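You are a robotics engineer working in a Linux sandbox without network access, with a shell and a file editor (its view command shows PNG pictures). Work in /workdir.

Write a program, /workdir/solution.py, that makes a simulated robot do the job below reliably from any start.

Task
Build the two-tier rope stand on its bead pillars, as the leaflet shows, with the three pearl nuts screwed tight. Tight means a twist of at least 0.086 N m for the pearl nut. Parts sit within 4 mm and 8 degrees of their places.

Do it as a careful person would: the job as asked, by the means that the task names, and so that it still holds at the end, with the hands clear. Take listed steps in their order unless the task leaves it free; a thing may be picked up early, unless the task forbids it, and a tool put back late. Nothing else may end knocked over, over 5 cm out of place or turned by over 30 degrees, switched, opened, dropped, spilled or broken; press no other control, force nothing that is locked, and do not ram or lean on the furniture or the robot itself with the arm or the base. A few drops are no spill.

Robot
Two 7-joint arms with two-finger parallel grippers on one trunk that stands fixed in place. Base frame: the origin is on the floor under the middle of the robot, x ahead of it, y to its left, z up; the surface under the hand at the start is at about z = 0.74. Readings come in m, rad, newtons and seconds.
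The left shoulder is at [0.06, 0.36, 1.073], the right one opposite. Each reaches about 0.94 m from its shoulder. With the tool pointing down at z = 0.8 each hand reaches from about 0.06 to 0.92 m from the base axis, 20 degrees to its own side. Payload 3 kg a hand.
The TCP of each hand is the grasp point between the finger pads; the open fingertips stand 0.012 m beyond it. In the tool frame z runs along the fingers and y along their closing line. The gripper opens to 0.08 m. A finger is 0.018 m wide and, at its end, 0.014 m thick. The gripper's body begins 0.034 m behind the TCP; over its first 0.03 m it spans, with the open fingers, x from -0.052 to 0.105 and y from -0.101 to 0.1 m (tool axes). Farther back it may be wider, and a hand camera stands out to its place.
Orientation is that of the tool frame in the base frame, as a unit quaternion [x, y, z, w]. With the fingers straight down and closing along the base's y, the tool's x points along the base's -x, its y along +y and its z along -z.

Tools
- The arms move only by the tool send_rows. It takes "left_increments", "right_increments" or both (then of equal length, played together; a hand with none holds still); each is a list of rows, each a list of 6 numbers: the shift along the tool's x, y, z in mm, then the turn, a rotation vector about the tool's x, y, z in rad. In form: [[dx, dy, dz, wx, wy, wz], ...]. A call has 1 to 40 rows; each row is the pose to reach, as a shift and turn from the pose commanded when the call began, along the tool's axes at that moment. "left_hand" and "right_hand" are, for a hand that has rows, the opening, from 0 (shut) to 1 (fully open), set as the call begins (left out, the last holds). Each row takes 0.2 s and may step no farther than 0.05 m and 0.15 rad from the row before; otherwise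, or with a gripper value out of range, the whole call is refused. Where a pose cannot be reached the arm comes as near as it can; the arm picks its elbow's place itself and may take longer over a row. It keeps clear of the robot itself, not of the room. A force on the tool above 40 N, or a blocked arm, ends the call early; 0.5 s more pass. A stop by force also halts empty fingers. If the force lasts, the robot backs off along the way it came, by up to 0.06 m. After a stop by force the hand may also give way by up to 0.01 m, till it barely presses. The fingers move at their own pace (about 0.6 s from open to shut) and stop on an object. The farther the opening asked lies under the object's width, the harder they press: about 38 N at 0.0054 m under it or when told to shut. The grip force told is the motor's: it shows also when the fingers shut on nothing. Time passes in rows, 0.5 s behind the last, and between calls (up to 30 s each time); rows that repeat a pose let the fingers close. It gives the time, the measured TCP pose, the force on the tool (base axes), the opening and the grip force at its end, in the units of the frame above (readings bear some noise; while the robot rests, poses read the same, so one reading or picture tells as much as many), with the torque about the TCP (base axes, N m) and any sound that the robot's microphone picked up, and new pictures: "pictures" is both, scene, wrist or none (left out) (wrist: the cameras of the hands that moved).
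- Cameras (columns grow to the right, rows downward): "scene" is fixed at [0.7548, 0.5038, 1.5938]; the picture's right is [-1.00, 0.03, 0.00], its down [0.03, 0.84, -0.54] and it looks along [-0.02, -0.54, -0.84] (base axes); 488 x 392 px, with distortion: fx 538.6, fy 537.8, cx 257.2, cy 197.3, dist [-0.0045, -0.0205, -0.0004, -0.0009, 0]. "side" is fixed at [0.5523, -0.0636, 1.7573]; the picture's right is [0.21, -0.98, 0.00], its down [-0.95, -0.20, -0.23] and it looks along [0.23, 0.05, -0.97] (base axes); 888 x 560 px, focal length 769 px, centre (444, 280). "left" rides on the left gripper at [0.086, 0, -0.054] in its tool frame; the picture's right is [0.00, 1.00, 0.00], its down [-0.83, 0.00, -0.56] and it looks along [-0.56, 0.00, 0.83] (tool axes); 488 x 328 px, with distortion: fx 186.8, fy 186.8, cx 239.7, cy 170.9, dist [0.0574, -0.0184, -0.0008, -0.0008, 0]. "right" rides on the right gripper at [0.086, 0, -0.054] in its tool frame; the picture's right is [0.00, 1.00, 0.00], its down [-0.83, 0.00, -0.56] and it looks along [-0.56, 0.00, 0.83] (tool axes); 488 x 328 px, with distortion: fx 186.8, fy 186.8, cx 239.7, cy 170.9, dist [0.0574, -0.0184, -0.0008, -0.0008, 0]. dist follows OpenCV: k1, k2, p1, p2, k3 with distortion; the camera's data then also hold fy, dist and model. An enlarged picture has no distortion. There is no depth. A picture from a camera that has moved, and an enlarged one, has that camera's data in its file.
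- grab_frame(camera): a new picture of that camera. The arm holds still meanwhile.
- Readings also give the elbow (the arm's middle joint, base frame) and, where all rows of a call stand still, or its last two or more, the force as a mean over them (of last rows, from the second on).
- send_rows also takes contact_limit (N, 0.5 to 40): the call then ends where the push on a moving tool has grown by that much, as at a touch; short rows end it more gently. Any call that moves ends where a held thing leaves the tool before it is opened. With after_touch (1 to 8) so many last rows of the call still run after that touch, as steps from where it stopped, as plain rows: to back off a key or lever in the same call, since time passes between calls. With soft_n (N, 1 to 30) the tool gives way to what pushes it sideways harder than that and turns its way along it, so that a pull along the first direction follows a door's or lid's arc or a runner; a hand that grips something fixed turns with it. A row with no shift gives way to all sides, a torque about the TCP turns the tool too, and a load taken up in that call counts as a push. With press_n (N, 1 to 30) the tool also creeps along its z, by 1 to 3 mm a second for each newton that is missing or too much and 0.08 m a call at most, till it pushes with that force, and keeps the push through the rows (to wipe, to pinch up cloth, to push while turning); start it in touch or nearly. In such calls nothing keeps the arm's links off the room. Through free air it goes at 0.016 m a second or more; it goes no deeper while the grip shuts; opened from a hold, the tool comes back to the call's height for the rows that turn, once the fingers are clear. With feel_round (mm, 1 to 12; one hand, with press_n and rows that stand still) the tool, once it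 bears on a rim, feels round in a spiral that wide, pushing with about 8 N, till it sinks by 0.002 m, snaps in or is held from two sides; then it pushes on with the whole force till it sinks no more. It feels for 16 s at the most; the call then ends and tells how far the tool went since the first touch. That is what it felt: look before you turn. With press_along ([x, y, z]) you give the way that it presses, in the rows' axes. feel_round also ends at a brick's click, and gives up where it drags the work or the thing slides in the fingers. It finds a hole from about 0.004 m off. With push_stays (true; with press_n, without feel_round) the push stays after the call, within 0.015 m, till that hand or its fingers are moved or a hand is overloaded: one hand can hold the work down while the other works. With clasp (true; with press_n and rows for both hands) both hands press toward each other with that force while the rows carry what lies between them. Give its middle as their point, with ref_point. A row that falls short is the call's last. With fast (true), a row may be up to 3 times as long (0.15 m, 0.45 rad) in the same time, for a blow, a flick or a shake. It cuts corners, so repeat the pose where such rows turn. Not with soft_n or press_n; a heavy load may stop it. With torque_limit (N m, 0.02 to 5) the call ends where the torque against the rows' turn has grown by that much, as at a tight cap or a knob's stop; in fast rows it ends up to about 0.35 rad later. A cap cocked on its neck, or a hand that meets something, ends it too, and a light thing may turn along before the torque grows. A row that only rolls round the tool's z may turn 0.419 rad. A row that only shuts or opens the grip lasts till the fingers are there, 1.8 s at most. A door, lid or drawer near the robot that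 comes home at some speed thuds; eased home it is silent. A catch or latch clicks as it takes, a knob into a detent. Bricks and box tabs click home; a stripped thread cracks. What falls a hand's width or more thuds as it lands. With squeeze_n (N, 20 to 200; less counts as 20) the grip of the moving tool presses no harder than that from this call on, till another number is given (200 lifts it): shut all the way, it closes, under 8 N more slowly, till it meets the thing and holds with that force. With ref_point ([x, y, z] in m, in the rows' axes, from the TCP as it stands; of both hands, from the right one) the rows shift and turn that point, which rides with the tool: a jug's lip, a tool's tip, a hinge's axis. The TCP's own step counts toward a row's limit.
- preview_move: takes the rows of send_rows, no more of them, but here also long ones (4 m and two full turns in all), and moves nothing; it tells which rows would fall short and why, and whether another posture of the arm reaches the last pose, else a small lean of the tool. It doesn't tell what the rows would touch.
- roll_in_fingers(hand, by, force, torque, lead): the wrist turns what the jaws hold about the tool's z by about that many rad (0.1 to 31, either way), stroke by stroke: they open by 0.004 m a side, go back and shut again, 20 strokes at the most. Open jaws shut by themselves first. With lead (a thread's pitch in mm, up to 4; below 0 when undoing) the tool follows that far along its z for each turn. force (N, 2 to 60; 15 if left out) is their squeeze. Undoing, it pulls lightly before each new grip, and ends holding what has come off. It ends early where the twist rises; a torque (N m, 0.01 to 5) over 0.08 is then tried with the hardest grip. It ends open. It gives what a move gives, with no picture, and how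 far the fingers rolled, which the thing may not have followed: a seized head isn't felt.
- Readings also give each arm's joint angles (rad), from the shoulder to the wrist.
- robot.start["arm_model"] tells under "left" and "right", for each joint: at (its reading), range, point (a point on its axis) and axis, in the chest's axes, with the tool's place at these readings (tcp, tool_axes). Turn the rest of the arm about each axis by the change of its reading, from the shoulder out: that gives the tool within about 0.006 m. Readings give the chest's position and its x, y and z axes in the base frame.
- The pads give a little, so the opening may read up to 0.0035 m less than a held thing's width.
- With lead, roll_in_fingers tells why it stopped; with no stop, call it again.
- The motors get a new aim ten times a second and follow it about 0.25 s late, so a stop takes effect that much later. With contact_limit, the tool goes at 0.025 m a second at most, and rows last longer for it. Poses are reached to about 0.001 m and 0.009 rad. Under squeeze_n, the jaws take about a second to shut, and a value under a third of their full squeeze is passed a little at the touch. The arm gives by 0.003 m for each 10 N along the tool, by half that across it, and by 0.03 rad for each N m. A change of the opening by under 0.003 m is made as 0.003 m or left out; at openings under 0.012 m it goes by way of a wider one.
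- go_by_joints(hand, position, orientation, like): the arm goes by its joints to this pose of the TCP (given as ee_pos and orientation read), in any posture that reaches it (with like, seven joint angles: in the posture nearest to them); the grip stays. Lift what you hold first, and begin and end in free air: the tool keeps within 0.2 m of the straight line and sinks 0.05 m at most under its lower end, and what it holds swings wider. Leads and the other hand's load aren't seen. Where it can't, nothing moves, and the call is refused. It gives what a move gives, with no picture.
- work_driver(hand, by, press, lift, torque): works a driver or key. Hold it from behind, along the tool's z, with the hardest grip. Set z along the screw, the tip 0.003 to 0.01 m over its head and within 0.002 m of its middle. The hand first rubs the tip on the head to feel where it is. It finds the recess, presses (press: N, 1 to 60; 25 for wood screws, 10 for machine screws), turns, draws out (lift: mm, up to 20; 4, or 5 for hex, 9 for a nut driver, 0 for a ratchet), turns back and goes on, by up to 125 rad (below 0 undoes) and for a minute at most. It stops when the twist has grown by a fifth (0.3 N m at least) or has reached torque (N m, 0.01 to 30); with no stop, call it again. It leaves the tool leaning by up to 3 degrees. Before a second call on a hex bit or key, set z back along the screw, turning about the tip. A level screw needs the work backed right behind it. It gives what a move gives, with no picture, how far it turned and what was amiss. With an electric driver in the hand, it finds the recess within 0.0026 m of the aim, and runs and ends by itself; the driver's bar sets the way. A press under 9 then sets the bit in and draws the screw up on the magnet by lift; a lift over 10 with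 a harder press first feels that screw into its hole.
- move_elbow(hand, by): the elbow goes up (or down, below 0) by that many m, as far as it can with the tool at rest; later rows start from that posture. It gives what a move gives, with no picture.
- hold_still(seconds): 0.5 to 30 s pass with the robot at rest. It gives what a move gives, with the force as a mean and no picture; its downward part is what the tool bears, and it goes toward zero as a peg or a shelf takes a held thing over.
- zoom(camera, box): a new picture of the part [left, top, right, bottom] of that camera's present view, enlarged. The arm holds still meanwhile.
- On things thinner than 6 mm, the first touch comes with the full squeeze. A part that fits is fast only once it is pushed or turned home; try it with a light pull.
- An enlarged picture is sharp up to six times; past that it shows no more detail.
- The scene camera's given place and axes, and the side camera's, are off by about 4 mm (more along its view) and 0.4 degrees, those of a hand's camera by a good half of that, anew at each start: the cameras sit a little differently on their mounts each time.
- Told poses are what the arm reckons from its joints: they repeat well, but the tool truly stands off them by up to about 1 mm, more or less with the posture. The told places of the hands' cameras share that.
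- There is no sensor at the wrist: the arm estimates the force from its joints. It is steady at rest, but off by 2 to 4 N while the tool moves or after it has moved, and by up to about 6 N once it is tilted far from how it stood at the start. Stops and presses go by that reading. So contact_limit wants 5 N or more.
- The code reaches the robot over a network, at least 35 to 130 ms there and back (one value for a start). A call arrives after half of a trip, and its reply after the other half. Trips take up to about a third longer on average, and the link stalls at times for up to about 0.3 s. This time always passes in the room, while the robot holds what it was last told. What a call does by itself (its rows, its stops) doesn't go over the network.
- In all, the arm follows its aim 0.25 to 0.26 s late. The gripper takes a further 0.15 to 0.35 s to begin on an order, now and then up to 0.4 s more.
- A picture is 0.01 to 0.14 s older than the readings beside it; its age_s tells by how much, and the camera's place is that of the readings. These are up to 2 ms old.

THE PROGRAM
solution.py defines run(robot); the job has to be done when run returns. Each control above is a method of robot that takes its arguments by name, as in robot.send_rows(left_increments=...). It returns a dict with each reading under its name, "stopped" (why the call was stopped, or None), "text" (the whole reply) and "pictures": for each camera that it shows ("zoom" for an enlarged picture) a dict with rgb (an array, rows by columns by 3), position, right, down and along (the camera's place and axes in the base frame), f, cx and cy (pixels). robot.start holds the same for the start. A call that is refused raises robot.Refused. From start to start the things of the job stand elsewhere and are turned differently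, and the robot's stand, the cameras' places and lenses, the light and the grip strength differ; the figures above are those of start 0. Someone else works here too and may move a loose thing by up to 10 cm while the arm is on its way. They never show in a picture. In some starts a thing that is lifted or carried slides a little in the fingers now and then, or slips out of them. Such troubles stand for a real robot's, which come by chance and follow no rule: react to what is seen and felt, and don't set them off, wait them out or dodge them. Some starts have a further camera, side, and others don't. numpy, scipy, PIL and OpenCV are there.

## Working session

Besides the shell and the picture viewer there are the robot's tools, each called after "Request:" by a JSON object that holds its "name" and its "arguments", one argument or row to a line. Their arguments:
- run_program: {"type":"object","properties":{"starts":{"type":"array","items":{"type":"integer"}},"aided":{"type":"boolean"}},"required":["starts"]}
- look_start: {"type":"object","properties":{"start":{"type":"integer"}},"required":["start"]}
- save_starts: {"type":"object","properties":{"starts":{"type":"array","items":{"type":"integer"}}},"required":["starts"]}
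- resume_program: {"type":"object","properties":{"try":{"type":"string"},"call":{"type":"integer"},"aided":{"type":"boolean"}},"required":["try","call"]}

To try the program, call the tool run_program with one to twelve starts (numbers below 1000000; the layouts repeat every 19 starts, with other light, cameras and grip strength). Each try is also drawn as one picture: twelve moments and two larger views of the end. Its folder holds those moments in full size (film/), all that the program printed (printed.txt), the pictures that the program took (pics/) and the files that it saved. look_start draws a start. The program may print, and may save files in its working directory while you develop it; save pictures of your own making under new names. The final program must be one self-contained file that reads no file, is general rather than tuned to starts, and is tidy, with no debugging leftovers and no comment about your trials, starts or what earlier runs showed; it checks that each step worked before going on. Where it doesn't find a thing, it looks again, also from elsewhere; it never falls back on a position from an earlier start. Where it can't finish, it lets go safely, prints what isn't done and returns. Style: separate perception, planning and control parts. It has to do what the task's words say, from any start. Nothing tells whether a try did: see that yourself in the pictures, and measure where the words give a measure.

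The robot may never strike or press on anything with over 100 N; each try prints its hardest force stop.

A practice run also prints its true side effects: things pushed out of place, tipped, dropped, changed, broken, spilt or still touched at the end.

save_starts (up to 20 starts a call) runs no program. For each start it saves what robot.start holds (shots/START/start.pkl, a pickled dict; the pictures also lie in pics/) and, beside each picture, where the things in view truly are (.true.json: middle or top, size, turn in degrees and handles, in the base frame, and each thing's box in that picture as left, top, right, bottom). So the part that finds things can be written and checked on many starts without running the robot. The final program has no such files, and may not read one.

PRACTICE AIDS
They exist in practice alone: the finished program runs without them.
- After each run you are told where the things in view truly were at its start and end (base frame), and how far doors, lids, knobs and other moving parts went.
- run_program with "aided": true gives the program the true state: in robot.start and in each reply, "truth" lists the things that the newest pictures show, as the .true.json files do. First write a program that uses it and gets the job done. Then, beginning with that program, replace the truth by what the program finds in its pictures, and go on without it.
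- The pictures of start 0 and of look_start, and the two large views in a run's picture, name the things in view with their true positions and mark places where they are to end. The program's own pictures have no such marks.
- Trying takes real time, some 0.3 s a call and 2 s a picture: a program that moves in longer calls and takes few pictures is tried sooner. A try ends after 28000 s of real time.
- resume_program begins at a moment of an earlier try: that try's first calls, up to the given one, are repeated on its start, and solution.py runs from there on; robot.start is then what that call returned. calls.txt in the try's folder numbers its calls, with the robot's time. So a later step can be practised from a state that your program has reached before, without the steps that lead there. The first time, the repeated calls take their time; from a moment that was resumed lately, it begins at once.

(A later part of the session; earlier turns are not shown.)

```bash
            others = [thing for thing in self.world.fitted() if not thing.is_tray and apart(thing.place, seat.place) > 0.01]
            found, share = fit_part(self.close_up(seat.place, 0.03), seat, freedoms(0.0015), balls_of(others))
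        placed = np.linalg.norm(found.place - seat.place) < 0.004 and found.stands
        return found if placed and share > SURE - 0.05 else None
EOF
cat > src/c_plan.py <<'EOF'


# ======================================================================================
# Planning
# ======================================================================================

ARM_SPAN = 0.703  # from shoulder to wrist, with the elbow still a little bent
WRIST_BACK, WRIST_ASIDE, WRIST_RADIUS = 0.207, 0.088, 0.07
YAW_MIDDLE, YAW_PLAY = np.radians(47), np.radians(155)  # the last joint's range about the arm's bearing
INWARD_LEAN = np.radians(16)  # how far the fingers may point back towards the shoulder
LEANS = np.radians([0, -10, -18, -25, -32, -40, -50, 12, 25])
MARGIN = 0.003

# By kind: the opening to come with, how far back the hand looks first, and where its fingertips pinch a wall.
OPENING = {"blue": 0.044, "pearl": 0.044, "nut": 0.04, "large": 0.026, "small": 0.024}
HOVER = {"blue": 0.05, "pearl": 0.05, "nut": 0.05, "large": 0.11, "small": 0.11}
PINCH_HEIGHT = {"large": 0.017, "small": 0.009}
STAGING = 0.018  # how far over a rod's tip a part is aimed


def make_pose(place, yaw, lean=0.0):
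    """A pose is [x, y, z, yaw, lean, roll]. With all angles zero the fingers point down and close along y.

    A lean swings the fingers away from the hand's camera, towards the yaw's heading.
    """
    return np.array([*place, yaw, lean, 0.0])


def tool_at(pose):
    turn = Rotation.from_euler("ZYX", [pose[3], -pose[4], pose[5]]).as_matrix()
    return Thing("tool", pose[:3], turn * [-1.0, 1.0, -1.0])


def shifted(pose, by):
    return pose + np.r_[by, 0.0, 0.0, 0.0]


def raised(pose, by):
    return shifted(pose, by * UP)


def backed(pose, by):
    return shifted(pose, -by * tool_at(pose).axis)


def in_hand(thing, pose):
    """A thing in the tool frame once it is gripped at this pose. A bead's top is the face nearer the palm."""
    held = thing.within(tool_at(pose))
    return held.flipped() if thing.kind in LAYERS and held.axis[2] > 0 else held


def rise_of(seat, world):
    """How far a thing goes down the rods from their tips to this seat."""
    return world.stand.place[2] + ROD_TOP - (seat.place[2] - STANDING[seat.kind])


def gap_between(some, others):
    return (cdist(some[:, :3], others[:, :3]) - some[:, 3:] - others[:, 3]).min(initial=np.inf)


def room_at(places, things):
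    """The level distance from each place to the nearest of these balls."""
    return (cdist(places[:, :2], things[:, :2]) - things[:, 3]).min(1, initial=1.0)


class Planner:
    """Reach, clearance and the choice of poses for one arm."""

    def __init__(self, side, shoulder, world):
        self.shoulder, self.world = shoulder, world
        self.yaw_middle = YAW_MIDDLE if side == "right" else -YAW_MIDDLE
        self.tried = []  # poses that have not helped since the job last got on

    # ---- what the arm can do ----

    def bearing(self, place):
        return np.arctan2(place[1] - self.shoulder[1], place[0] - self.shoulder[0])

    def middle_yaw(self, place):
        return self.bearing(place) + self.yaw_middle

    def pose_of(self, tool):
        """The tool's pose, its yaw counted as the last joint would get there."""
        yaw, pitch, roll = Rotation.from_matrix(tool.turn * [-1.0, 1.0, -1.0]).as_euler("ZYX")
        middle = self.middle_yaw(tool.place)
        return np.r_[tool.place, middle + wrap(yaw - middle), -pitch, roll]

    def holding(self, held, target):
        """The pose that brings a held thing to the target's pose."""
        turn = target.turn @ held.turn.T
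        return self.pose_of(Thing("tool", target.place - turn @ held.place, turn))

    def wrist(self, tool):
        flange = tool.place - WRIST_BACK * tool.axis
        inward = self.shoulder - flange
        return flange + WRIST_ASIDE * unit(inward - (inward @ tool.axis) * tool.axis)

    def reaches(self, pose, slack=0.0):
        tool = tool_at(pose)
        return (np.linalg.norm(self.wrist(tool) - self.shoulder) <= ARM_SPAN + slack
                and abs(pose[3] - self.middle_yaw(pose)) <= YAW_PLAY + 15 * slack
                and tool.axis @ heading(self.bearing(pose)) >= -np.sin(INWARD_LEAN + 15 * slack))

    def clearance(self, pose, opening, things, held=None):
        """The least gap from the hand, and what it holds, to these balls and to the board."""
        tool, boxes = tool_at(pose), np.r_[BODY_BOXES, finger_boxes(opening)]
        lowest = pose[2] + (boxes * tool.turn[2]).min(1).sum(1).min()
        local = (things[:, :3] - tool.place) @ tool.turn
        beside = np.maximum(np.maximum(boxes[:, None, 0] - local, local - boxes[:, None, 1]), 0)
        gaps = [lowest - self.world.board + MARGIN, (np.linalg.norm(beside, axis=2) - things[:, 3]).min(initial=np.inf),
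                gap_between(balls(self.wrist(tool), WRIST_RADIUS), things)]
        if held:
            load = np.c_[tool.at(held.balls[:, :3]), held.balls[:, 3]]
            gaps += [gap_between(load, things), (load[:, 2] - load[:, 3]).min() - self.world.board]
        return min(gaps)

    def route(self, start, goal, opening, held=None):
        """Waypoints from start to goal: straight if that is clear, else over the things, turning nearer in."""
        things = self.world.obstacles()
        wanted = min([0.012] + [self.clearance(pose, opening, things, held) - 0.001 for pose in (start, goal)])

        def is_clear(a, b):
            steps = int(max(np.linalg.norm(b[:3] - a[:3]) / 0.012, np.abs(b[3:] - a[3:]).max() / 0.12)) + 1
            return all(self.reaches(pose, slack=0.008) and self.clearance(pose, opening, things, held) >= wanted
                       for pose in np.linspace(a, b, steps + 1)[1:])

        options = [[goal]]
        for z in max(start[2], goal[2]) + np.arange(0.0, 0.19, 0.02):
            over_start, over_goal = raised(start, z - start[2]), raised(goal, z - goal[2])
            between = (over_start[:3] + over_goal[:3]) / 2
            between -= max(apart(between, self.shoulder) - 0.66, 0.0) * heading(self.bearing(between))
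            upright = [make_pose(between, end[3]) for end in (start, goal)]
            options += [[over_start, over_goal, goal], [over_start, *upright, over_goal, goal]]
        return next((legs for legs in options if all(map(is_clear, [start] + legs, legs))), None)

    # ---- choosing poses; each choice is a cost and a pose, or infinity and None ----

    def cheapest(self, options, surcharge):
        """The best of these (cost, pose) options, counting the surcharge that each pose turns out to have."""
        best_cost, best = np.inf, None
        for cost, pose in sorted(options, key=lambda option: option[0]):
            if cost >= best_cost:
                break
            if self.reaches(pose):
                cost += sum(apart(pose, old) < 0.03 and abs(pose[3] - old[3]) < 0.6 for old in self.tried)
                cost += surcharge(pose) if cost < best_cost else 0.0
                if cost < best_cost:
                    best_cost, best = cost, pose
        return best_cost, best

    def crowding(self, poses, opening, things):
        """A cost for how tight it gets at these poses; infinite if any is blocked or out of reach."""
        least = 0.007
        for pose in poses:
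            least = min(least, self.clearance(pose, opening, things))
            if least < MARGIN or not self.reaches(pose):
                return np.inf
        return 150 * (0.007 - least)

    def effort(self, pose):
        """A cost for an awkward pose."""
        stretch = max(apart(pose, self.shoulder) - 0.7, 0.0)
        return 3 * np.hypot(pose[4], pose[5]) + 0.06 * abs(pose[3] - self.bearing(pose)) + stretch

    def grips(self, thing):
        """Poses that pinch a tray's wall, or that close across a bead's or nut's axis."""
        if thing.is_tray:
            leans = [0.0] if thing.stands else [0.0, 0.35, -0.35]
            for angle, across, lean in product(np.arange(24) * np.pi / 12, (np.pi / 2, -np.pi / 2), leans):
                height = PINCH_HEIGHT[thing.kind] + FINGERTIP + 0.008 * abs(lean)
                local = make_pose(RIM_RADIUS[thing.kind] * heading(angle) + height * UP, angle + across, lean)
                yield self.pose_of(tool_at(local).on(thing))
            return
        yaws = np.arctan2(thing.axis[1], thing.axis[0]) + np.array([0, np.pi])
        for yaw, lean in product(np.arange(36) * np.pi / 18 if thing.stands else yaws, LEANS):
            pose = self.pose_of(tool_at(make_pose(thing.place, yaw, lean)))
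            yield backed(pose, 0.005 + 0.0035 * lean ** 2)

    def approach_cost(self, thing, pose):
        things = self.world.obstacles(without=[] if thing.is_tray else [thing])
        way = [backed(pose, by) for by in np.linspace(0, HOVER[thing.kind], 8)]
        return self.crowding(way + [raised(pose, 0.02)], OPENING[thing.kind], things)

    def grasp(self, thing, then=lambda held: 0.0):
        """Where to take hold of a thing; `then` tells what the next move would cost with it held so."""
        def surcharge(pose):
            cost = self.approach_cost(thing, pose)
            return cost + then(in_hand(thing, pose)) if cost < np.inf else cost
        return self.cheapest([(self.effort(pose), pose) for pose in self.grips(thing)], surcharge)

    def seatings(self, held, seat):
        """The poses that put a held thing on its seat, in any of the turns that fit."""
        turns = np.arange(3) * THIRD if held.is_tray else np.arange(36) * np.pi / 18
        return [self.holding(held, seat.moved(0.0, turn * UP)) for turn in turns]

    def shortfall(self, pose, seat, things):
        """How far short of a seating pose the hand has to stop on its way down."""
        for by in np.linspace(rise_of(seat, self.world), 0, 24):
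            lower = raised(pose, by)
            if not self.reaches(lower) or self.clearance(lower, OPENING[seat.kind], things) < MARGIN:
                return by + 0.002
        return 0.0

    def seating(self, held, seat, yaw):
        """How to put a held thing on its seat, the yaw near this one. A bead may slide the last way alone."""
        things, rise = self.world.obstacles(), rise_of(seat, self.world)
        allowed = rise - 0.012 if seat.kind in LAYERS else 0.0
        unavoidable = max(rise - 0.042, 0.0)  # the rod's tip then comes to the palm

        def surcharge(seated):
            cost = self.crowding([raised(seated, STAGING)], OPENING[seat.kind], things)
            short = self.shortfall(raised(seated, -rise), seat, things) if cost < np.inf else np.inf
            return cost + 60 * max(short - unavoidable, 0.0) if short <= allowed else np.inf

        at_tips = [raised(pose, rise) for pose in self.seatings(held, seat)]
        options = [(0.06 * abs(pose[3] - yaw) + np.hypot(pose[4], pose[5]), pose) for pose in at_tips]
        return self.cheapest(options, surcharge)

    def free_spots(self, kind):
        """The roomiest places on the board, between those where things stood at first."""
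        spots = np.array([(a + b) / 2 for a, b in combinations_with_replacement(self.world.ground, 2)])
        spots[:, 2] = self.world.board
        room = room_at(spots, self.world.obstacles()) - RIM_RADIUS.get(kind, 0.025)
        merit = np.minimum(room, 0.08) - 0.5 * np.abs(apart(spots, self.shoulder) - 0.7)
        return [spots[k] for k in np.argsort(-merit) if room[k] > 0.01][:6]

    def resting(self, held, lying=False):
        """Where to set a held thing down: so that it comes to stand, or lying with its foot away from the arm."""
        things, options = self.world.obstacles(), []
        for rank, spot in enumerate(self.free_spots(held.kind)):
            for yaw in np.arange(12) * np.pi / 6:
                pose = self.holding(held, Thing(held.kind, spot, rotation(yaw * UP)))
                if lying:
                    leans = [pose[4] - np.sign(pose[4]) * np.pi / 2]
                else:  # a bead or nut rights itself from a small tilt
                    leans = pose[4] - np.sign(pose[4]) * np.arange(0, 0.01 if held.is_tray else 0.4, 0.09)
                for lean in leans:
                    leaning = np.r_[0, 0, 0, pose[3], lean, pose[5]]
                    thing = held.on(tool_at(leaning))
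                    height = LYING[held.kind] if lying else STANDING[held.kind] + 0.007 * np.sin(thing.tilt)
                    leaning = shifted(leaning, spot + (height + 0.001) * UP - thing.place)
                    fault = 1 + thing.axis @ heading(self.bearing(spot)) if lying else 4 * thing.tilt
                    options.append((0.05 * rank + fault + 0.2 * self.effort(leaning), leaning))
        return self.cheapest(options, lambda pose: self.crowding(
            [pose, raised(pose, 0.03), backed(pose, 0.03)], OPENING[held.kind], things))


def work_spot(world, shoulders):
    """The nearest place for the large tray where upright hands of both arms reach all three rods, or None."""
    stand, others = world.stand, balls_of(world.loose)
    moves = np.mgrid[-50:21, -40:41, 0:1].reshape(3, -1).T * 0.004
    stretch = np.max([apart(stand.sites(0) + moves[:, None], shoulder).max(1) for shoulder in shoulders], axis=0)
    moves, stretch = moves[stretch < 0.83], stretch[stretch < 0.83]
    room = room_at(stand.place + moves, others) - RIM_RADIUS["large"]
    cost = np.linalg.norm(moves, axis=1) + 4 * np.maximum(stretch - 0.783, 0) + 3 * np.maximum(0.031 - room, 0)
    spots = stand.place + moves[np.argsort(cost)]
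    return next((spot for spot in spots if can_slide(world, spot)), None)


def can_slide(world, spot):
    """Whether the stand can be slid straight to this spot."""
    room = room_at(np.linspace(world.stand.place, spot, 15), balls_of(world.loose)) - RIM_RADIUS["large"]
    return room.min() >= min(0.011, room[0] - 0.001)
EOF
cat > src/d_hand.py <<'EOF'


# ======================================================================================
# Control: one hand
# ======================================================================================

GRIP_WIDTH = {"blue": 0.0295, "pearl": 0.0295, "nut": 0.0243, "large": 0.0064, "small": 0.0064}  # as it reads
GIVE = 0.0003  # of the arm along the tool, for each newton


class Hand:
    """Moves one arm and keeps track of the pose that it was last told."""

    def __init__(self, robot, side, world, shoulders):
        self.robot, self.side, self.world = robot, side, world
        self.plan = Planner(side, shoulders[side], world)
        self.eye = Eye(robot, side, world, list(shoulders.values()))
        self._read(robot.start)
        self.aim = self.pose.copy()

    @property
    def held(self):
        return self.world.held.get(self.side)

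    def grips(self, kind):
        return abs(self.opening - GRIP_WIDTH[kind]) < 0.0028

    def _read(self, readings):
        self.pose = self.plan.pose_of(tool_in(readings, self.side))
        self.opening = readings[self.side + "_width"]

    def _send(self, rows, end, opening=None, **options):
        """Plays rows that lead to the pose `end`. Tells why they were stopped or fell short, if so."""
        options[self.side + "_increments"] = np.round(rows, 5).tolist()
        if opening is not None:
            options[self.side + "_hand"] = min(opening / FULL_OPENING, 1.0)
        try:
            reply = self.robot.send_rows(**options)
        except self.robot.Refused as refusal:
            raise Setback(f"a move was refused: {refusal}") from refusal
        self._read(reply)
        miss = self.pose - end
        miss[3] = wrap(miss[3])
        self.pose[3] = end[3] + miss[3]
        off = max(np.linalg.norm(miss[:3]) / 0.002, np.abs(miss[3:]).max() / 0.02)
        self.aim = self.pose.copy() if reply["stopped"] or off > 1 else end + 0.2 * miss
        if self.held and ("left the tool" in (reply["stopped"] or "") or not self.grips(self.held.kind)):
            raise Setback(f"the {NAMES[self.world.held.pop(self.side).kind]} slipped out of the fingers")
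        return reply["stopped"] or ("it fell short" if off > 2.5 else None)

    def _follow(self, poses, opening=None, **options):
        """Plays a list of poses, in as many calls as that takes."""
        while poses:
            tool, rows = tool_at(self.aim), []
            for pose in poses[:40]:
                step = tool_at(pose).within(tool)
                turn = Rotation.from_matrix(step.turn).as_rotvec()
                if rows and np.linalg.norm(turn) > 2.8:
                    break
                rows.append(np.r_[1000 * step.place, turn])
            stopped = self._send(rows, poses[len(rows) - 1], opening, **options)
            if stopped:
                return stopped
            poses = poses[len(rows):]
        return None

    def _steps(self, waypoints, step):
        poses, here = [], self.aim
        for there in waypoints:
            count = max(np.linalg.norm(there[:3] - here[:3]) / step, np.linalg.norm(there[3:] - here[3:]) / 0.115)
            if count > 0.01:
                poses += poses[-1:] + list(np.linspace(here, there, int(count) + 2)[1:])
            here = there
        return poses or [here]

    def move(self, *waypoints, step=0.03, opening=None):
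        """Goes straight through the waypoints and checks that it got there."""
        stopped = self._follow(self._steps(waypoints, step), opening)
        if stopped:
            raise Setback(f"the {self.side} hand did not get there: {stopped}")

    def travel(self, goal, opening=None):
        """Goes to the goal by a way that is clear of all that is known."""
        legs = self.plan.route(self.aim, goal, max(self.opening, opening or 0.0), self.held)
        if legs is None:
            raise Setback(f"no clear way for the {self.side} hand")
        self.move(*legs, opening=opening)

    def feel(self, goal, limit=6.0):
        """Goes gently towards the goal till it touches something. Tells how far it then still is."""
        self._follow(self._steps([goal], 0.01), contact_limit=limit)
        return np.linalg.norm(self.pose[:3] - goal[:3])

    def shut(self, force):
        self._follow([self.aim] * 2, 0.0, squeeze_n=force)

    def open(self, opening):
        self.world.held.pop(self.side, None)
        self._follow([self.aim] * 2, opening)

    def spin(self, angle, sink=0.0, rate=0.4, **options):
        """Rolls the upright tool clockwise, seen from above, while it sinks. `rate` is the turn a row."""
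        share = np.linspace(0, 1, max(int(abs(angle) / rate) + 2, 4))[1:, None]
        return self._send(share * [0, 0, 1000 * sink, 0, 0, angle], self.aim + [0, 0, -sink, -angle, 0, 0], **options)

    def let_up(self, force):
        """Takes back a push of this force along the tool."""
        self._send([[0, 0, -1000 * GIVE * force, 0, 0, 0]] * 2, self.aim)
        self.aim = self.pose.copy()
EOF
cat > src/e_job.py <<'EOF'


# ======================================================================================
# Control: the steps of the job
# ======================================================================================

PATIENCE = 9  # steps in a row that may pass without the job getting on
SQUEEZE = {"blue": 25, "pearl": 25, "nut": 25, "large": 25, "small": 60}

# For the left hand, and mirrored for the right: where it waits, and from where it looks around (x, y, yaw).
PARKING = (0.52, 0.33, 0.98)
VANTAGES = [(0.72, 0.17, 0.0), (0.74, 0.17, -3.1), (0.72, 0.0, -1.6), (0.6, 0.1, 0.0), (0.68, 0.36, 0.0)]
VANTAGE_HEIGHT = 0.95

NUT_GRIP = 0.0085  # of the TCP over the pearl's middle, so that the open fingers pass over the tray's rim
NUT_OPENING = 0.034
FIRST_TURN, STROKE, NIP = 0.5, 4.8, 0.8
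FREE_TURN = 2 * np.pi * THREAD_TRAVEL / THREAD_PITCH - 3.0  # a nut is sure to run freely for so long
PRESS = 10  # newtons that keep the stand from turning with a nut
SLIP_SINK = 0.0009  # a nip sinks by more than this only if the fingers slip round the nut


class Job:
    """Does the leaflet's steps one by one, each by what the world shows at the time."""

    def __init__(self, robot):
        start = robot.start
        shoulders = {side: np.array(start["arm_model"][side]["point"][0]) @ start["chest axes"] + start["chest position"]
                     for side in ("left", "right")}
        self.world = World()
        self.shoulders = list(shoulders.values())
        self.hands = [Hand(robot, side, self.world, shoulders) for side in shoulders]
        self.active = None  # the hand that is over the board
        self.home = None  # where the stand stood at first

    # ---- the order of things ----

    def build(self):
        """Takes step after step; after a setback it gets clear, looks around and goes on from what it finds."""
        best, tries, upset = -1, 0, True
        while tries < PATIENCE:
            tries += 1
            try:
                if upset:
                    self.get_clear()
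                    self.survey()
                step = self.next_step()
                if step is None:
                    return
                step()
                upset = False
            except Setback as setback:
                print(f"Setback: {setback}.")
                upset = True
            progress = len(self.world.fitted()) + len(self.world.tight)
            if progress > best:
                best, tries = progress, 0
                for hand in self.hands:
                    hand.plan.tried.clear()

    def next_step(self):
        world = self.world
        if world.stand_lost:
            raise Setback("the large tray is not to be seen")
        if len(world.tight) == 3:
            astray = apart(world.stand.place, self.home) > 0.01 and can_slide(world, self.home)
            return partial(self.slide_stand, self.home) if astray else None
        if max(apart(world.stand.sites(0), shoulder).max() for shoulder in self.shoulders) > 0.795:
            spot = work_spot(world, self.shoulders)
            if spot is not None and apart(spot, world.stand.place) > 0.012:
                return partial(self.slide_stand, spot)
        for rod in world.nut_turn.keys() - world.tight:
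            return partial(self.screw_nut, rod)
        return partial(self.fit_part, min(world.open_seats()))

    def undone(self):
        world = self.world
        counts = [(9 - sum(world.beads_on), "bead(s) not threaded"), (1 - world.top_on, "small tray not put on"),
                  (3 - len(world.tight), "nut(s) not screwed tight")]
        return [f"{count} {what}" for count, what in counts if count]

    def finish(self):
        """Sets down whatever is still held and takes both hands away."""
        steps = [self.get_clear]
        for hand in self.hands:
            steps += [partial(self.set_down, hand)] * bool(hand.held) + [partial(self.park, hand)]
        for step in steps:
            try:
                step()
            except Setback as setback:
                print(f"Setback: {setback}.")

    # ---- getting about and looking around ----

    def park(self, hand):
        hand.travel(make_pose(np.multiply(PARKING, [1, np.sign(hand.plan.shoulder[1]), 1]), 0.0))

    def use(self, hand):
        """Takes the other hand out of the way."""
        if self.active not in (None, hand):
            self.park(self.active)
        self.active = hand

    def get_clear(self):
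        """Lets go of whatever is not being carried, and rises."""
        hand = self.active
        if hand is None or hand.aim[2] > VANTAGE_HEIGHT - 0.02:
            return
        if not hand.held:
            hand.open(max(hand.opening + 0.012, OPENING["small"]))
        top = raised(hand.aim, VANTAGE_HEIGHT - 0.015 - hand.aim[2])
        while not hand.plan.reaches(top, slack=0.004) and apart(top, hand.plan.shoulder) > 0.6:
            top = shifted(top, -0.01 * heading(hand.plan.bearing(top)))
        hand.move(raised(hand.aim, min(0.04, top[2] - hand.aim[2])), top, step=0.015)

    def survey(self):
        """Looks from one place after another till all parts are accounted for."""
        world = self.world
        if self.active and self.active.eye.calibrated and world.missing():
            self.active.eye.search()
        for x, y, yaw in VANTAGES:
            for hand in sorted(self.hands, key=lambda hand: hand is not self.active):
                if hand.eye.calibrated and not world.missing():
                    continue
                side = np.sign(hand.plan.shoulder[1])
                self.use(hand)
                hand.travel(make_pose([x, side * y, VANTAGE_HEIGHT], side * yaw), None if hand.held else FULL_OPENING)
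                if not hand.eye.calibrated:
                    hand.eye.calibrate()
                hand.eye.search()
        if self.home is None and not world.stand_lost:
            self.home = world.stand.place
            world.ground = [thing.place for thing in world.loose + [world.stand]]

    # ---- taking and leaving things ----

    def choose(self, things, then=None):
        """The free hand, the thing and the pose for the cheapest grasp, or None."""
        choices = []
        for hand, thing in product([hand for hand in self.hands if not hand.held], things):
            cost, pose = hand.plan.grasp(thing, *[partial(then, hand)] if then else [])
            if pose is not None:
                choices.append((cost + 0.3 * (hand is not self.active), hand, thing, pose))
        return min(choices, key=lambda choice: choice[0])[1:] if choices else None

    def grip(self, hand, thing, pose, measure):
        """Closes on a thing where `measure` finds it from close by. Gives it as it is then held."""
        self.use(hand)
        hand.plan.tried.append(pose)
        planned, hover = thing.within(tool_at(pose)), HOVER[thing.kind]
        hand.travel(backed(pose, hover), OPENING[thing.kind])
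        thing = measure()
        pose = hand.plan.holding(planned, thing)
        if hand.plan.approach_cost(thing, pose) == np.inf:
            raise Setback(f"there is no room to take the {NAMES[thing.kind]} this way")
        hand.move(backed(pose, hover), backed(pose, 0.035))
        if hand.feel(pose) > 0.003:
            raise Setback(f"the fingers met something beside the {NAMES[thing.kind]}")
        hand.shut(SQUEEZE[thing.kind])
        if not hand.grips(thing.kind):
            raise Setback(f"the fingers missed the {NAMES[thing.kind]}")
        return thing

    def pick_up(self, hand, thing, pose):
        world = self.world
        thing = self.grip(hand, thing, pose, partial(hand.eye.measure_loose, thing))
        held = in_hand(thing, hand.pose)
        world.held[hand.side] = held if thing.is_tray else held.moved([0.0, -held.place[1], 0.0])
        world.loose.remove(thing)
        hand.move(raised(hand.aim, 0.025), step=0.015)

    def set_down(self, hand):
        """Stands the held thing on a free spot; if it can't stand yet, lays it where it can be stood up next."""
        self.use(hand)
        held = hand.held
        _, pose = hand.plan.resting(held)
        if pose is None and not held.is_tray:
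            _, pose = hand.plan.resting(held, lying=True)
        if pose is None:
            raise Setback(f"there is no place to set the {NAMES[held.kind]} down")
        hand.plan.tried.append(pose)
        hand.travel(raised(pose, 0.03))
        if hand.feel(pose) > 0.006:
            raise Setback(f"the place for the {NAMES[held.kind]} is not free")
        hand.open(OPENING[held.kind])
        hand.move(backed(hand.aim, 0.03))
        self.get_clear()
        self.survey()

    def slide_stand(self, spot):
        """Slides the stand over the board by its uppermost rim."""
        world = self.world

        def rim():
            return world.top_seat() if world.top_on else world.stand

        def target():
            return rim().moved(np.r_[spot[:2] - world.stand.place[:2], 0.0])

        def measure():
            hand.eye.look()
            hand.eye.measure_stand()
            hand.eye.note_parts()
            return rim()

        def cost_there(hand, held):
            there = hand.plan.holding(held, target())
            way = np.linspace(hand.plan.holding(held, rim()), there, 8)
            return hand.plan.crowding([*way, raised(there, 0.11)], OPENING["large"], balls_of(world.loose))

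        choice = self.choose([rim()], cost_there)
        if choice is None:
            raise Setback("the stand cannot be taken hold of")
        hand, thing, pose = choice
        self.grip(hand, thing, pose, measure)
        shift = target().place - rim().place
        world.stand_lost = True
        hand.move(shifted(hand.aim, shift), step=0.01)
        hand.open(OPENING[thing.kind])
        world.stand, world.stand_lost = world.stand.moved(shift), False
        hand.move(raised(hand.aim, HOVER[thing.kind]))
        measure()

    # ---- putting parts on the rods ----

    def fetch(self, seat):
        """Picks up a part for this seat, or else moves one so that it can be picked up next."""
        def cost_to_seat(hand, held):
            return hand.plan.seating(held, seat, 0.0)[0] if held.is_tray else 0.0

        def cost_to_stand(hand, held):
            return hand.plan.resting(held)[0]

        things = [thing for thing in self.world.loose if thing.kind == seat.kind]
        if not things:
            raise Setback(f"no {NAMES[seat.kind]} is to be seen")
        fallen_in = [thing for thing in things if apart(thing.place, self.world.stand.place) < RIM_RADIUS["large"]]
        for group in (fallen_in, things):
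            choice = self.choose([thing for thing in group if thing.stands], cost_to_seat)
            if choice:
                self.pick_up(*choice)
                return
            choice = self.choose(group, cost_to_stand) or self.choose(group)
            if choice:
                self.pick_up(*choice)
                self.set_down(choice[0])
                return
        raise Setback(f"the {NAMES[seat.kind]} cannot be taken hold of")

    def aim_at_seat(self, hand, rod):
        """Carries the held part over its rod and aims it by sight. Gives the pose that has it at the rod's tip."""
        world, eye = self.world, hand.eye
        _, pose = hand.plan.seating(hand.held, world.open_seats()[rod], hand.aim[3])
        if pose is None:
            return None
        hand.plan.tried.append(pose)
        for _ in range(3):
            hand.travel(raised(pose, STAGING))
            eye.look()
            close = eye.measure_held()
            eye.measure_stand([] if hand.held.is_tray else [close, eye.close_up(world.stand.at(0.085 * UP), 0.07)])
            seat, earlier = world.open_seats()[rod], pose
            pose = min(hand.plan.seatings(hand.held, seat), key=lambda seated: abs(seated[3] - earlier[3]))
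            pose = raised(pose, rise_of(seat, world))
            if np.linalg.norm(pose[:3] - earlier[:3]) < 0.005 and np.abs(pose[3:] - earlier[3:]).max() < 0.05:
                return pose
        raise Setback(f"the {NAMES[seat.kind]} does not keep its place in the fingers")

    def fit_part(self, rod):
        """Puts the next part on this rod, or the small tray on all three, and checks that it sits there."""
        world = self.world
        if not world.held:
            self.fetch(world.open_seats()[rod])
        hand = next((hand for hand in self.hands if hand.held), None)
        if hand is None:
            return
        self.use(hand)
        at_tip = self.aim_at_seat(hand, rod) if hand.held.kind == world.open_seats()[rod].kind else None
        if at_tip is None:
            self.set_down(hand)
            return

        seat = world.open_seats()[rod]
        rise = rise_of(seat, world)
        if seat.kind == "nut":  # it is to touch the thread
            depth, enough = rise + 0.003, 0.0025
        else:
            depth = rise - max(hand.plan.shortfall(raised(at_tip, -rise), seat, world.obstacles()), 0.001)
            enough = min(depth - 0.002, 0.012)
        hand.move(raised(at_tip, 0.005))
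        for limit in (6.0, 12.0):
            hand.feel(raised(at_tip, -depth), limit)
            sunk = at_tip[2] - hand.pose[2]
            if sunk >= enough:
                break
        if sunk < (0.0 if seat.kind == "nut" else 0.007):
            raise Setback(f"the {NAMES[seat.kind]} does not go on")
        if seat.kind == "nut":
            held = world.held.pop(hand.side)
            hand.move(hand.plan.holding(held, held.on(tool_at(hand.aim)).moved(0.0, -FIRST_TURN * UP)))
        hand.open(OPENING[seat.kind])
        hand.move(raised(hand.aim, sunk + (0.06 if seat.is_tray else STAGING)))
        hand.eye.look()
        if not hand.eye.sees_on(seat):
            raise Setback(f"the {NAMES[seat.kind]} is not on its seat")
        world.fill(rod)

    # ---- screwing ----

    def screw_nut(self, rod):
        """Runs a nut down its stud stroke by stroke, and tightens it."""
        world = self.world
        place = world.nut_seat(rod).place
        hand = min(self.hands, key=lambda hand: apart(place, hand.plan.shoulder) + 0.05 * (hand is not self.active))
        wound_back = hand.plan.middle_yaw(place) + STROKE / 2
        self.use(hand)
        hand.travel(make_pose(place + 0.05 * UP, wound_back), NUT_OPENING)
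        hand.eye.look()
        hand.eye.measure_stand()
        while rod not in world.tight:
            seat = world.nut_seat(rod)
            nut = hand.eye.sees_on(seat)
            if nut is None or world.nut_turn[rod] > 2 * FREE_TURN:
                del world.nut_turn[rod]
                raise Setback("the nut is not going down its stud")
            world.stand = world.stand.moved(np.r_[nut.place[:2] - seat.place[:2], 0.0])
            pose = make_pose(world.nut_seat(rod).place + NUT_GRIP * UP, wound_back)
            hand.move(raised(pose, 0.008), pose, step=0.015)
            hand.shut(SQUEEZE["nut"])
            if not hand.grips("nut"):
                raise Setback("the fingers missed the nut")
            if world.nut_turn[rod] + STROKE < FREE_TURN:
                world.nut_turn[rod] += STROKE
                hand.spin(STROKE, sink=STROKE / (2 * np.pi) * THREAD_PITCH)
            else:
                self.nip_up(hand, rod)
            hand.open(NUT_OPENING)
            hand.move(raised(hand.aim, 0.012))
            if rod not in world.tight:
                hand.spin(hand.aim[3] - wound_back)
                hand.eye.look()
        hand.move(raised(hand.aim, 0.03))

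    def nip_up(self, hand, rod):
        """Turns a gripped nut on in short nips, pressing the stand down meanwhile.

        The light grip is the torque limit: it slips at about 0.25 N m, well past
        tight, and once it slips the press makes the fingers sink.
        """
        press = {"press_n": PRESS, "push_stays": True}
        hand.spin(0.0, **press)
        for _ in range(round(STROKE / NIP)):
            height = hand.pose[2]
            self.world.nut_turn[rod] += NIP
            hand.spin(NIP, rate=0.12, **press)
            if height - hand.pose[2] > SLIP_SINK:
                self.world.tight.add(rod)
                break
        hand.let_up(PRESS)


def run(robot):
    job = Job(robot)
    job.build()
    job.finish()
    undone = job.undone()
    print("Not done: " + ", ".join(undone) + "." if undone else "The stand is built and its nuts are tight.")
EOF
sed -i 's/self\._note_parts/self.note_parts/; s/def _note_parts/def note_parts/' src/b4_eye.py
python - <<'EOF'
s=open('/workdir/src/a_head.py').read()
s=s.replace('''LAYERS = ("blue", "pearl", "blue")  # the leaflet's order of beads, from below
''','''NAMES = {"large": "large tray", "small": "small tray", "blue": "blue bead", "pearl": "pearl bead", "nut": "nut"}
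LAYERS = ("blue", "pearl", "blue")  # the leaflet's order of beads, from below
''');open('/workdir/src/a_head.py','w').write(s)
s=open('/workdir/src/b2_shapes.py').read()
s=s.replace('''TIP_RINGS =''','''TOP_SHAPE = lathe((RIM_RADIUS["small"] + 0.005, height) for height in (-0.002, RIM_HEIGHT["small"] + 0.004))
TIP_RINGS =''');open('/workdir/src/b2_shapes.py','w').write(s)
EOF
cat > dev/spy.py <<'EOF'

# ---------------- dev wrapper (not part of the final program) ----------------
import pickle,time,traceback
LOG=open('log.txt','a');T0=time.time();REC=open('rec.pkl','ab')
def log(*a): __builtins__['print'](f'[{time.time()-T0:.0f}]',*a,file=LOG,flush=True) if isinstance(__builtins__,dict) else __builtins__.print(f'[{time.time()-T0:.0f}]',*a,file=LOG,flush=True)
_print=print
def print(*a): log('PRINT',*a);_print(*a)
np.set_printoptions(precision=4,suppress=True,linewidth=250)
KIND={'pillar bead':'blue','pillar pearl':'pearl','pearl nut':'nut','large rope tray':'large','small rope tray':'small'}
class Spy:
    def __init__(s,r): s.r=r;s.start=r.start;s.Refused=r.Refused;s.state=r.start;s.truth=r.start.get('truth');s.n=0;s.hook=None
    def __getattr__(s,name):
        def f(**kw):
            r=getattr(s.r,name)(**kw);s.n+=1
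            if 'left_ee_pos' in r: s.state=r
            if r.get('truth') is not None and r.get('pictures') and name!='zoom': s.truth=r['truth']
            ex=[l for l in r['text'].split('\n') if not l.startswith(('left_','right_','chest','time')) and 'joints allow' not in l and 'times;' not in l]
            if name=='send_rows':
                sd='left' if 'left_increments' in kw else 'right'
                log('  ',s.n,r['time'],sd[0],r[sd+'_ee_pos'],'w',r[sd+'_width'],r[sd+'_grasp_force'],'f',r[sd+'_wrist_force'],'q',np.round(r[sd+'_joint angles'],1).tolist(),{k:round(float(v),3) for k,v in kw.items() if 'incr' not in k},'|'.join(ex)[:260])
            return r
        return f
def err(t):
    c=[x for x in SPY.truth or [] if KIND.get(x['name'])==t.kind]
    if not c: return ''
    mid=t.at({'nut':-0.005,'large':0.052,'small':0.0113}.get(t.kind,0)*UP)
    x=min(c,key=lambda x:np.linalg.norm(x['centre']-mid))
    return f"ERR {np.round((mid-x['centre'])*1000,1)} tilt {np.degrees(t.tilt):.0f}/{x['tilt']}"+(f" dyaw {np.degrees(wrap(t.yaw-np.radians(x['yaw']+90),THIRD)):.1f}" if t.is_tray else '')
def show(t): return f'{t.kind} {t.place} tilt {np.degrees(t.tilt):.0f}' if isinstance(t,Thing) else t.side if isinstance(t,Hand) else str(np.r_[t[:3],np.degrees(t[3:]).round()]) if isinstance(t,np.ndarray) and len(t)==6 else str(t)
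def traced(cls,name):
    f=getattr(cls,name)
    def g(self,*a,**k):
        log('>',SPY.n,name,*[show(x) for x in a if not callable(x)]);return f(self,*a,**k)
    setattr(cls,name,g)
for _n in('survey','get_clear','slide_stand','fit_part','pick_up','set_down','screw_nut','nip_up','finish'): traced(Job,_n)
def fitlog(name):
    f=globals()[name]
    def g(*a,**k):
        r=f(*a,**k)
        if name=='recognise': log('    ~',SPY.n,name,a[1],r and show(r),r and err(r))
        elif name=='locate_camera': log('    ~',SPY.n,name,r[0].place,round(r[1],2))
        elif traceback.extract_stack(limit=3)[-2].name!='best_of' and traceback.extract_stack(limit=3)[-3].name!='best_of': log('    ~',SPY.n,name,show(r[0]),'share',round(float(r[1]),2),err(r[0]))
        return r
    globals()[name]=g
for _n in('recognise','locate_camera','fit_part','fit_stand','fit_top','fit_rim'): fitlog(_n)
_V=View.__init__
def _vi(self,picture,camera,tool,opening):
    _V(self,picture,camera,tool,opening);d={k:v for k,v in picture.items() if k!='rgb'}
    pickle.dump(dict(n=SPY.n,pic=d,png=cv2.imencode('.png',np.asarray(picture['rgb']))[1],camera=(camera.place,camera.turn),tool=(tool.place,tool.turn),opening=opening,truth=SPY.truth),REC);REC.flush()
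View.__init__=_vi
_run=run
def run(robot):
    global SPY
    SPY=Spy(robot)
    try: (globals().get('dev_run') or _run)(SPY)
    except Exception: log('CRASH',traceback.format_exc());raise
EOF
cat > build.sh <<'EOF'
#!/bin/sh
# usage: build.sh [extra dev files]
cd /workdir; cat src/a_*.py src/b*.py src/c_*.py src/d_*.py src/e_*.py "$@" > solution.py; python -m pyflakes solution.py 2>/dev/null; python -c "import ast;ast.parse(open('/workdir/solution.py').read())"; wc -l solution.py
EOF
chmod +x build.sh; ./build.sh dev/spy.py; python -c "
import pickle;s=pickle.load(open('/workdir/shots/0/start.pkl','rb'));print(s.keys(),s['pictures'].keys(),type(s['chest axes']),s['arm_model']['left']['point'][0])"
```

```text
1701 solution.py
dict_keys(['stopped', 'text', 'time', 'left_ee_pos', 'left_orientation', 'left_wrist_force', 'left_wrist_torque', 'left_width', 'left_grasp_force', 'left_joint angles', 'left_elbow', 'right_ee_pos', 'right_orientation', 'right_wrist_force', 'right_wrist_torque', 'right_width', 'right_grasp_force', 'right_joint angles', 'right_elbow', 'chest position', 'chest axes', 'pictures', 'arm_model']) dict_keys(['scene', 'right', 'left', 'side']) <class 'list'> [0.06, 0.36, 0.0]
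```

Request:
{"name": "run_program", "arguments": {
  "starts": [0],
  "aided": true
}}

```text
start 0: the program ran to its end; ended at 739 s after 581 calls; force stops 0; side effects: none; picture: runs/019_start0/film.png
truly, at the start (base frame, m): large rope tray middle [0.8, -0.05, 0.801], turned -90.0 degrees; small rope tray middle [0.82, -0.265, 0.76], turned -90.0 degrees; pillar bead middle [0.865, 0.11, 0.762], turned -90.0 degrees; pillar bead middle [0.795, 0.18, 0.762], turned -90.0 degrees; pillar bead middle [0.725, 0.25, 0.762], turned -90.0 degrees; pillar pearl middle [0.795, 0.11, 0.762], turned -90.0 degrees; pillar pearl middle [0.725, 0.18, 0.762], turned -90.0 degrees; pillar pearl middle [0.865, 0.25, 0.762], turned -90.0 degrees; pillar bead middle [0.725, 0.11, 0.762], turned -90.0 degrees; pillar bead middle [0.865, 0.18, 0.762], turned -90.0 degrees; pillar bead middle [0.795, 0.25, 0.762], turned -90.0 degrees; pearl nut middle [0.685, -0.2, 0.767], turned -90.0 degrees; pearl nut middle [0.685, -0.275, 0.767], turned -90.0 degrees; pearl nut middle [0.685, -0.35, 0.767], turned -90.0 degrees; brown work board middle [0.755, -0.05, 0.744], turned -90.0 degrees
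truly, at the end (base frame, m): large rope tray middle [0.797, -0.055, 0.801], turned -92.0 degrees; small rope tray middle [0.797, -0.055, 0.848], turned -93.0 degrees; pillar bead middle [0.773, -0.091, 0.824], turned -85.0 degrees; pillar bead middle [0.84, -0.057, 0.824], turned -92.0 degrees; pillar bead middle [0.84, -0.057, 0.772], turned -85.0 degrees; pillar pearl middle [0.777, -0.016, 0.798], turned -93.0 degrees; pillar pearl middle [0.841, -0.056, 0.798], turned -99.0 degrees; pillar pearl middle [0.773, -0.092, 0.798], turned -85.0 degrees; pillar bead middle [0.773, -0.091, 0.772], turned -92.0 degrees; pillar bead middle [0.777, -0.016, 0.824], turned -93.0 degrees; pillar bead middle [0.776, -0.015, 0.772], turned -92.0 degrees; pearl nut middle [0.773, -0.092, 0.861], turned -117.0 degrees; pearl nut middle [0.776, -0.016, 0.861], turned -117.0 degrees; pearl nut middle [0.841, -0.056, 0.861], turned -108.0 degrees; brown work board middle [0.755, -0.05, 0.744], turned -90.0 degrees
solution.py:290: RuntimeWarning: invalid value encountered in cast
  index = np.clip(np.rint(pixels).astype(int), 0, self.size - 1)
Setback: the blue bead is not where it was.
The stand is built and its nuts are tight.
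```

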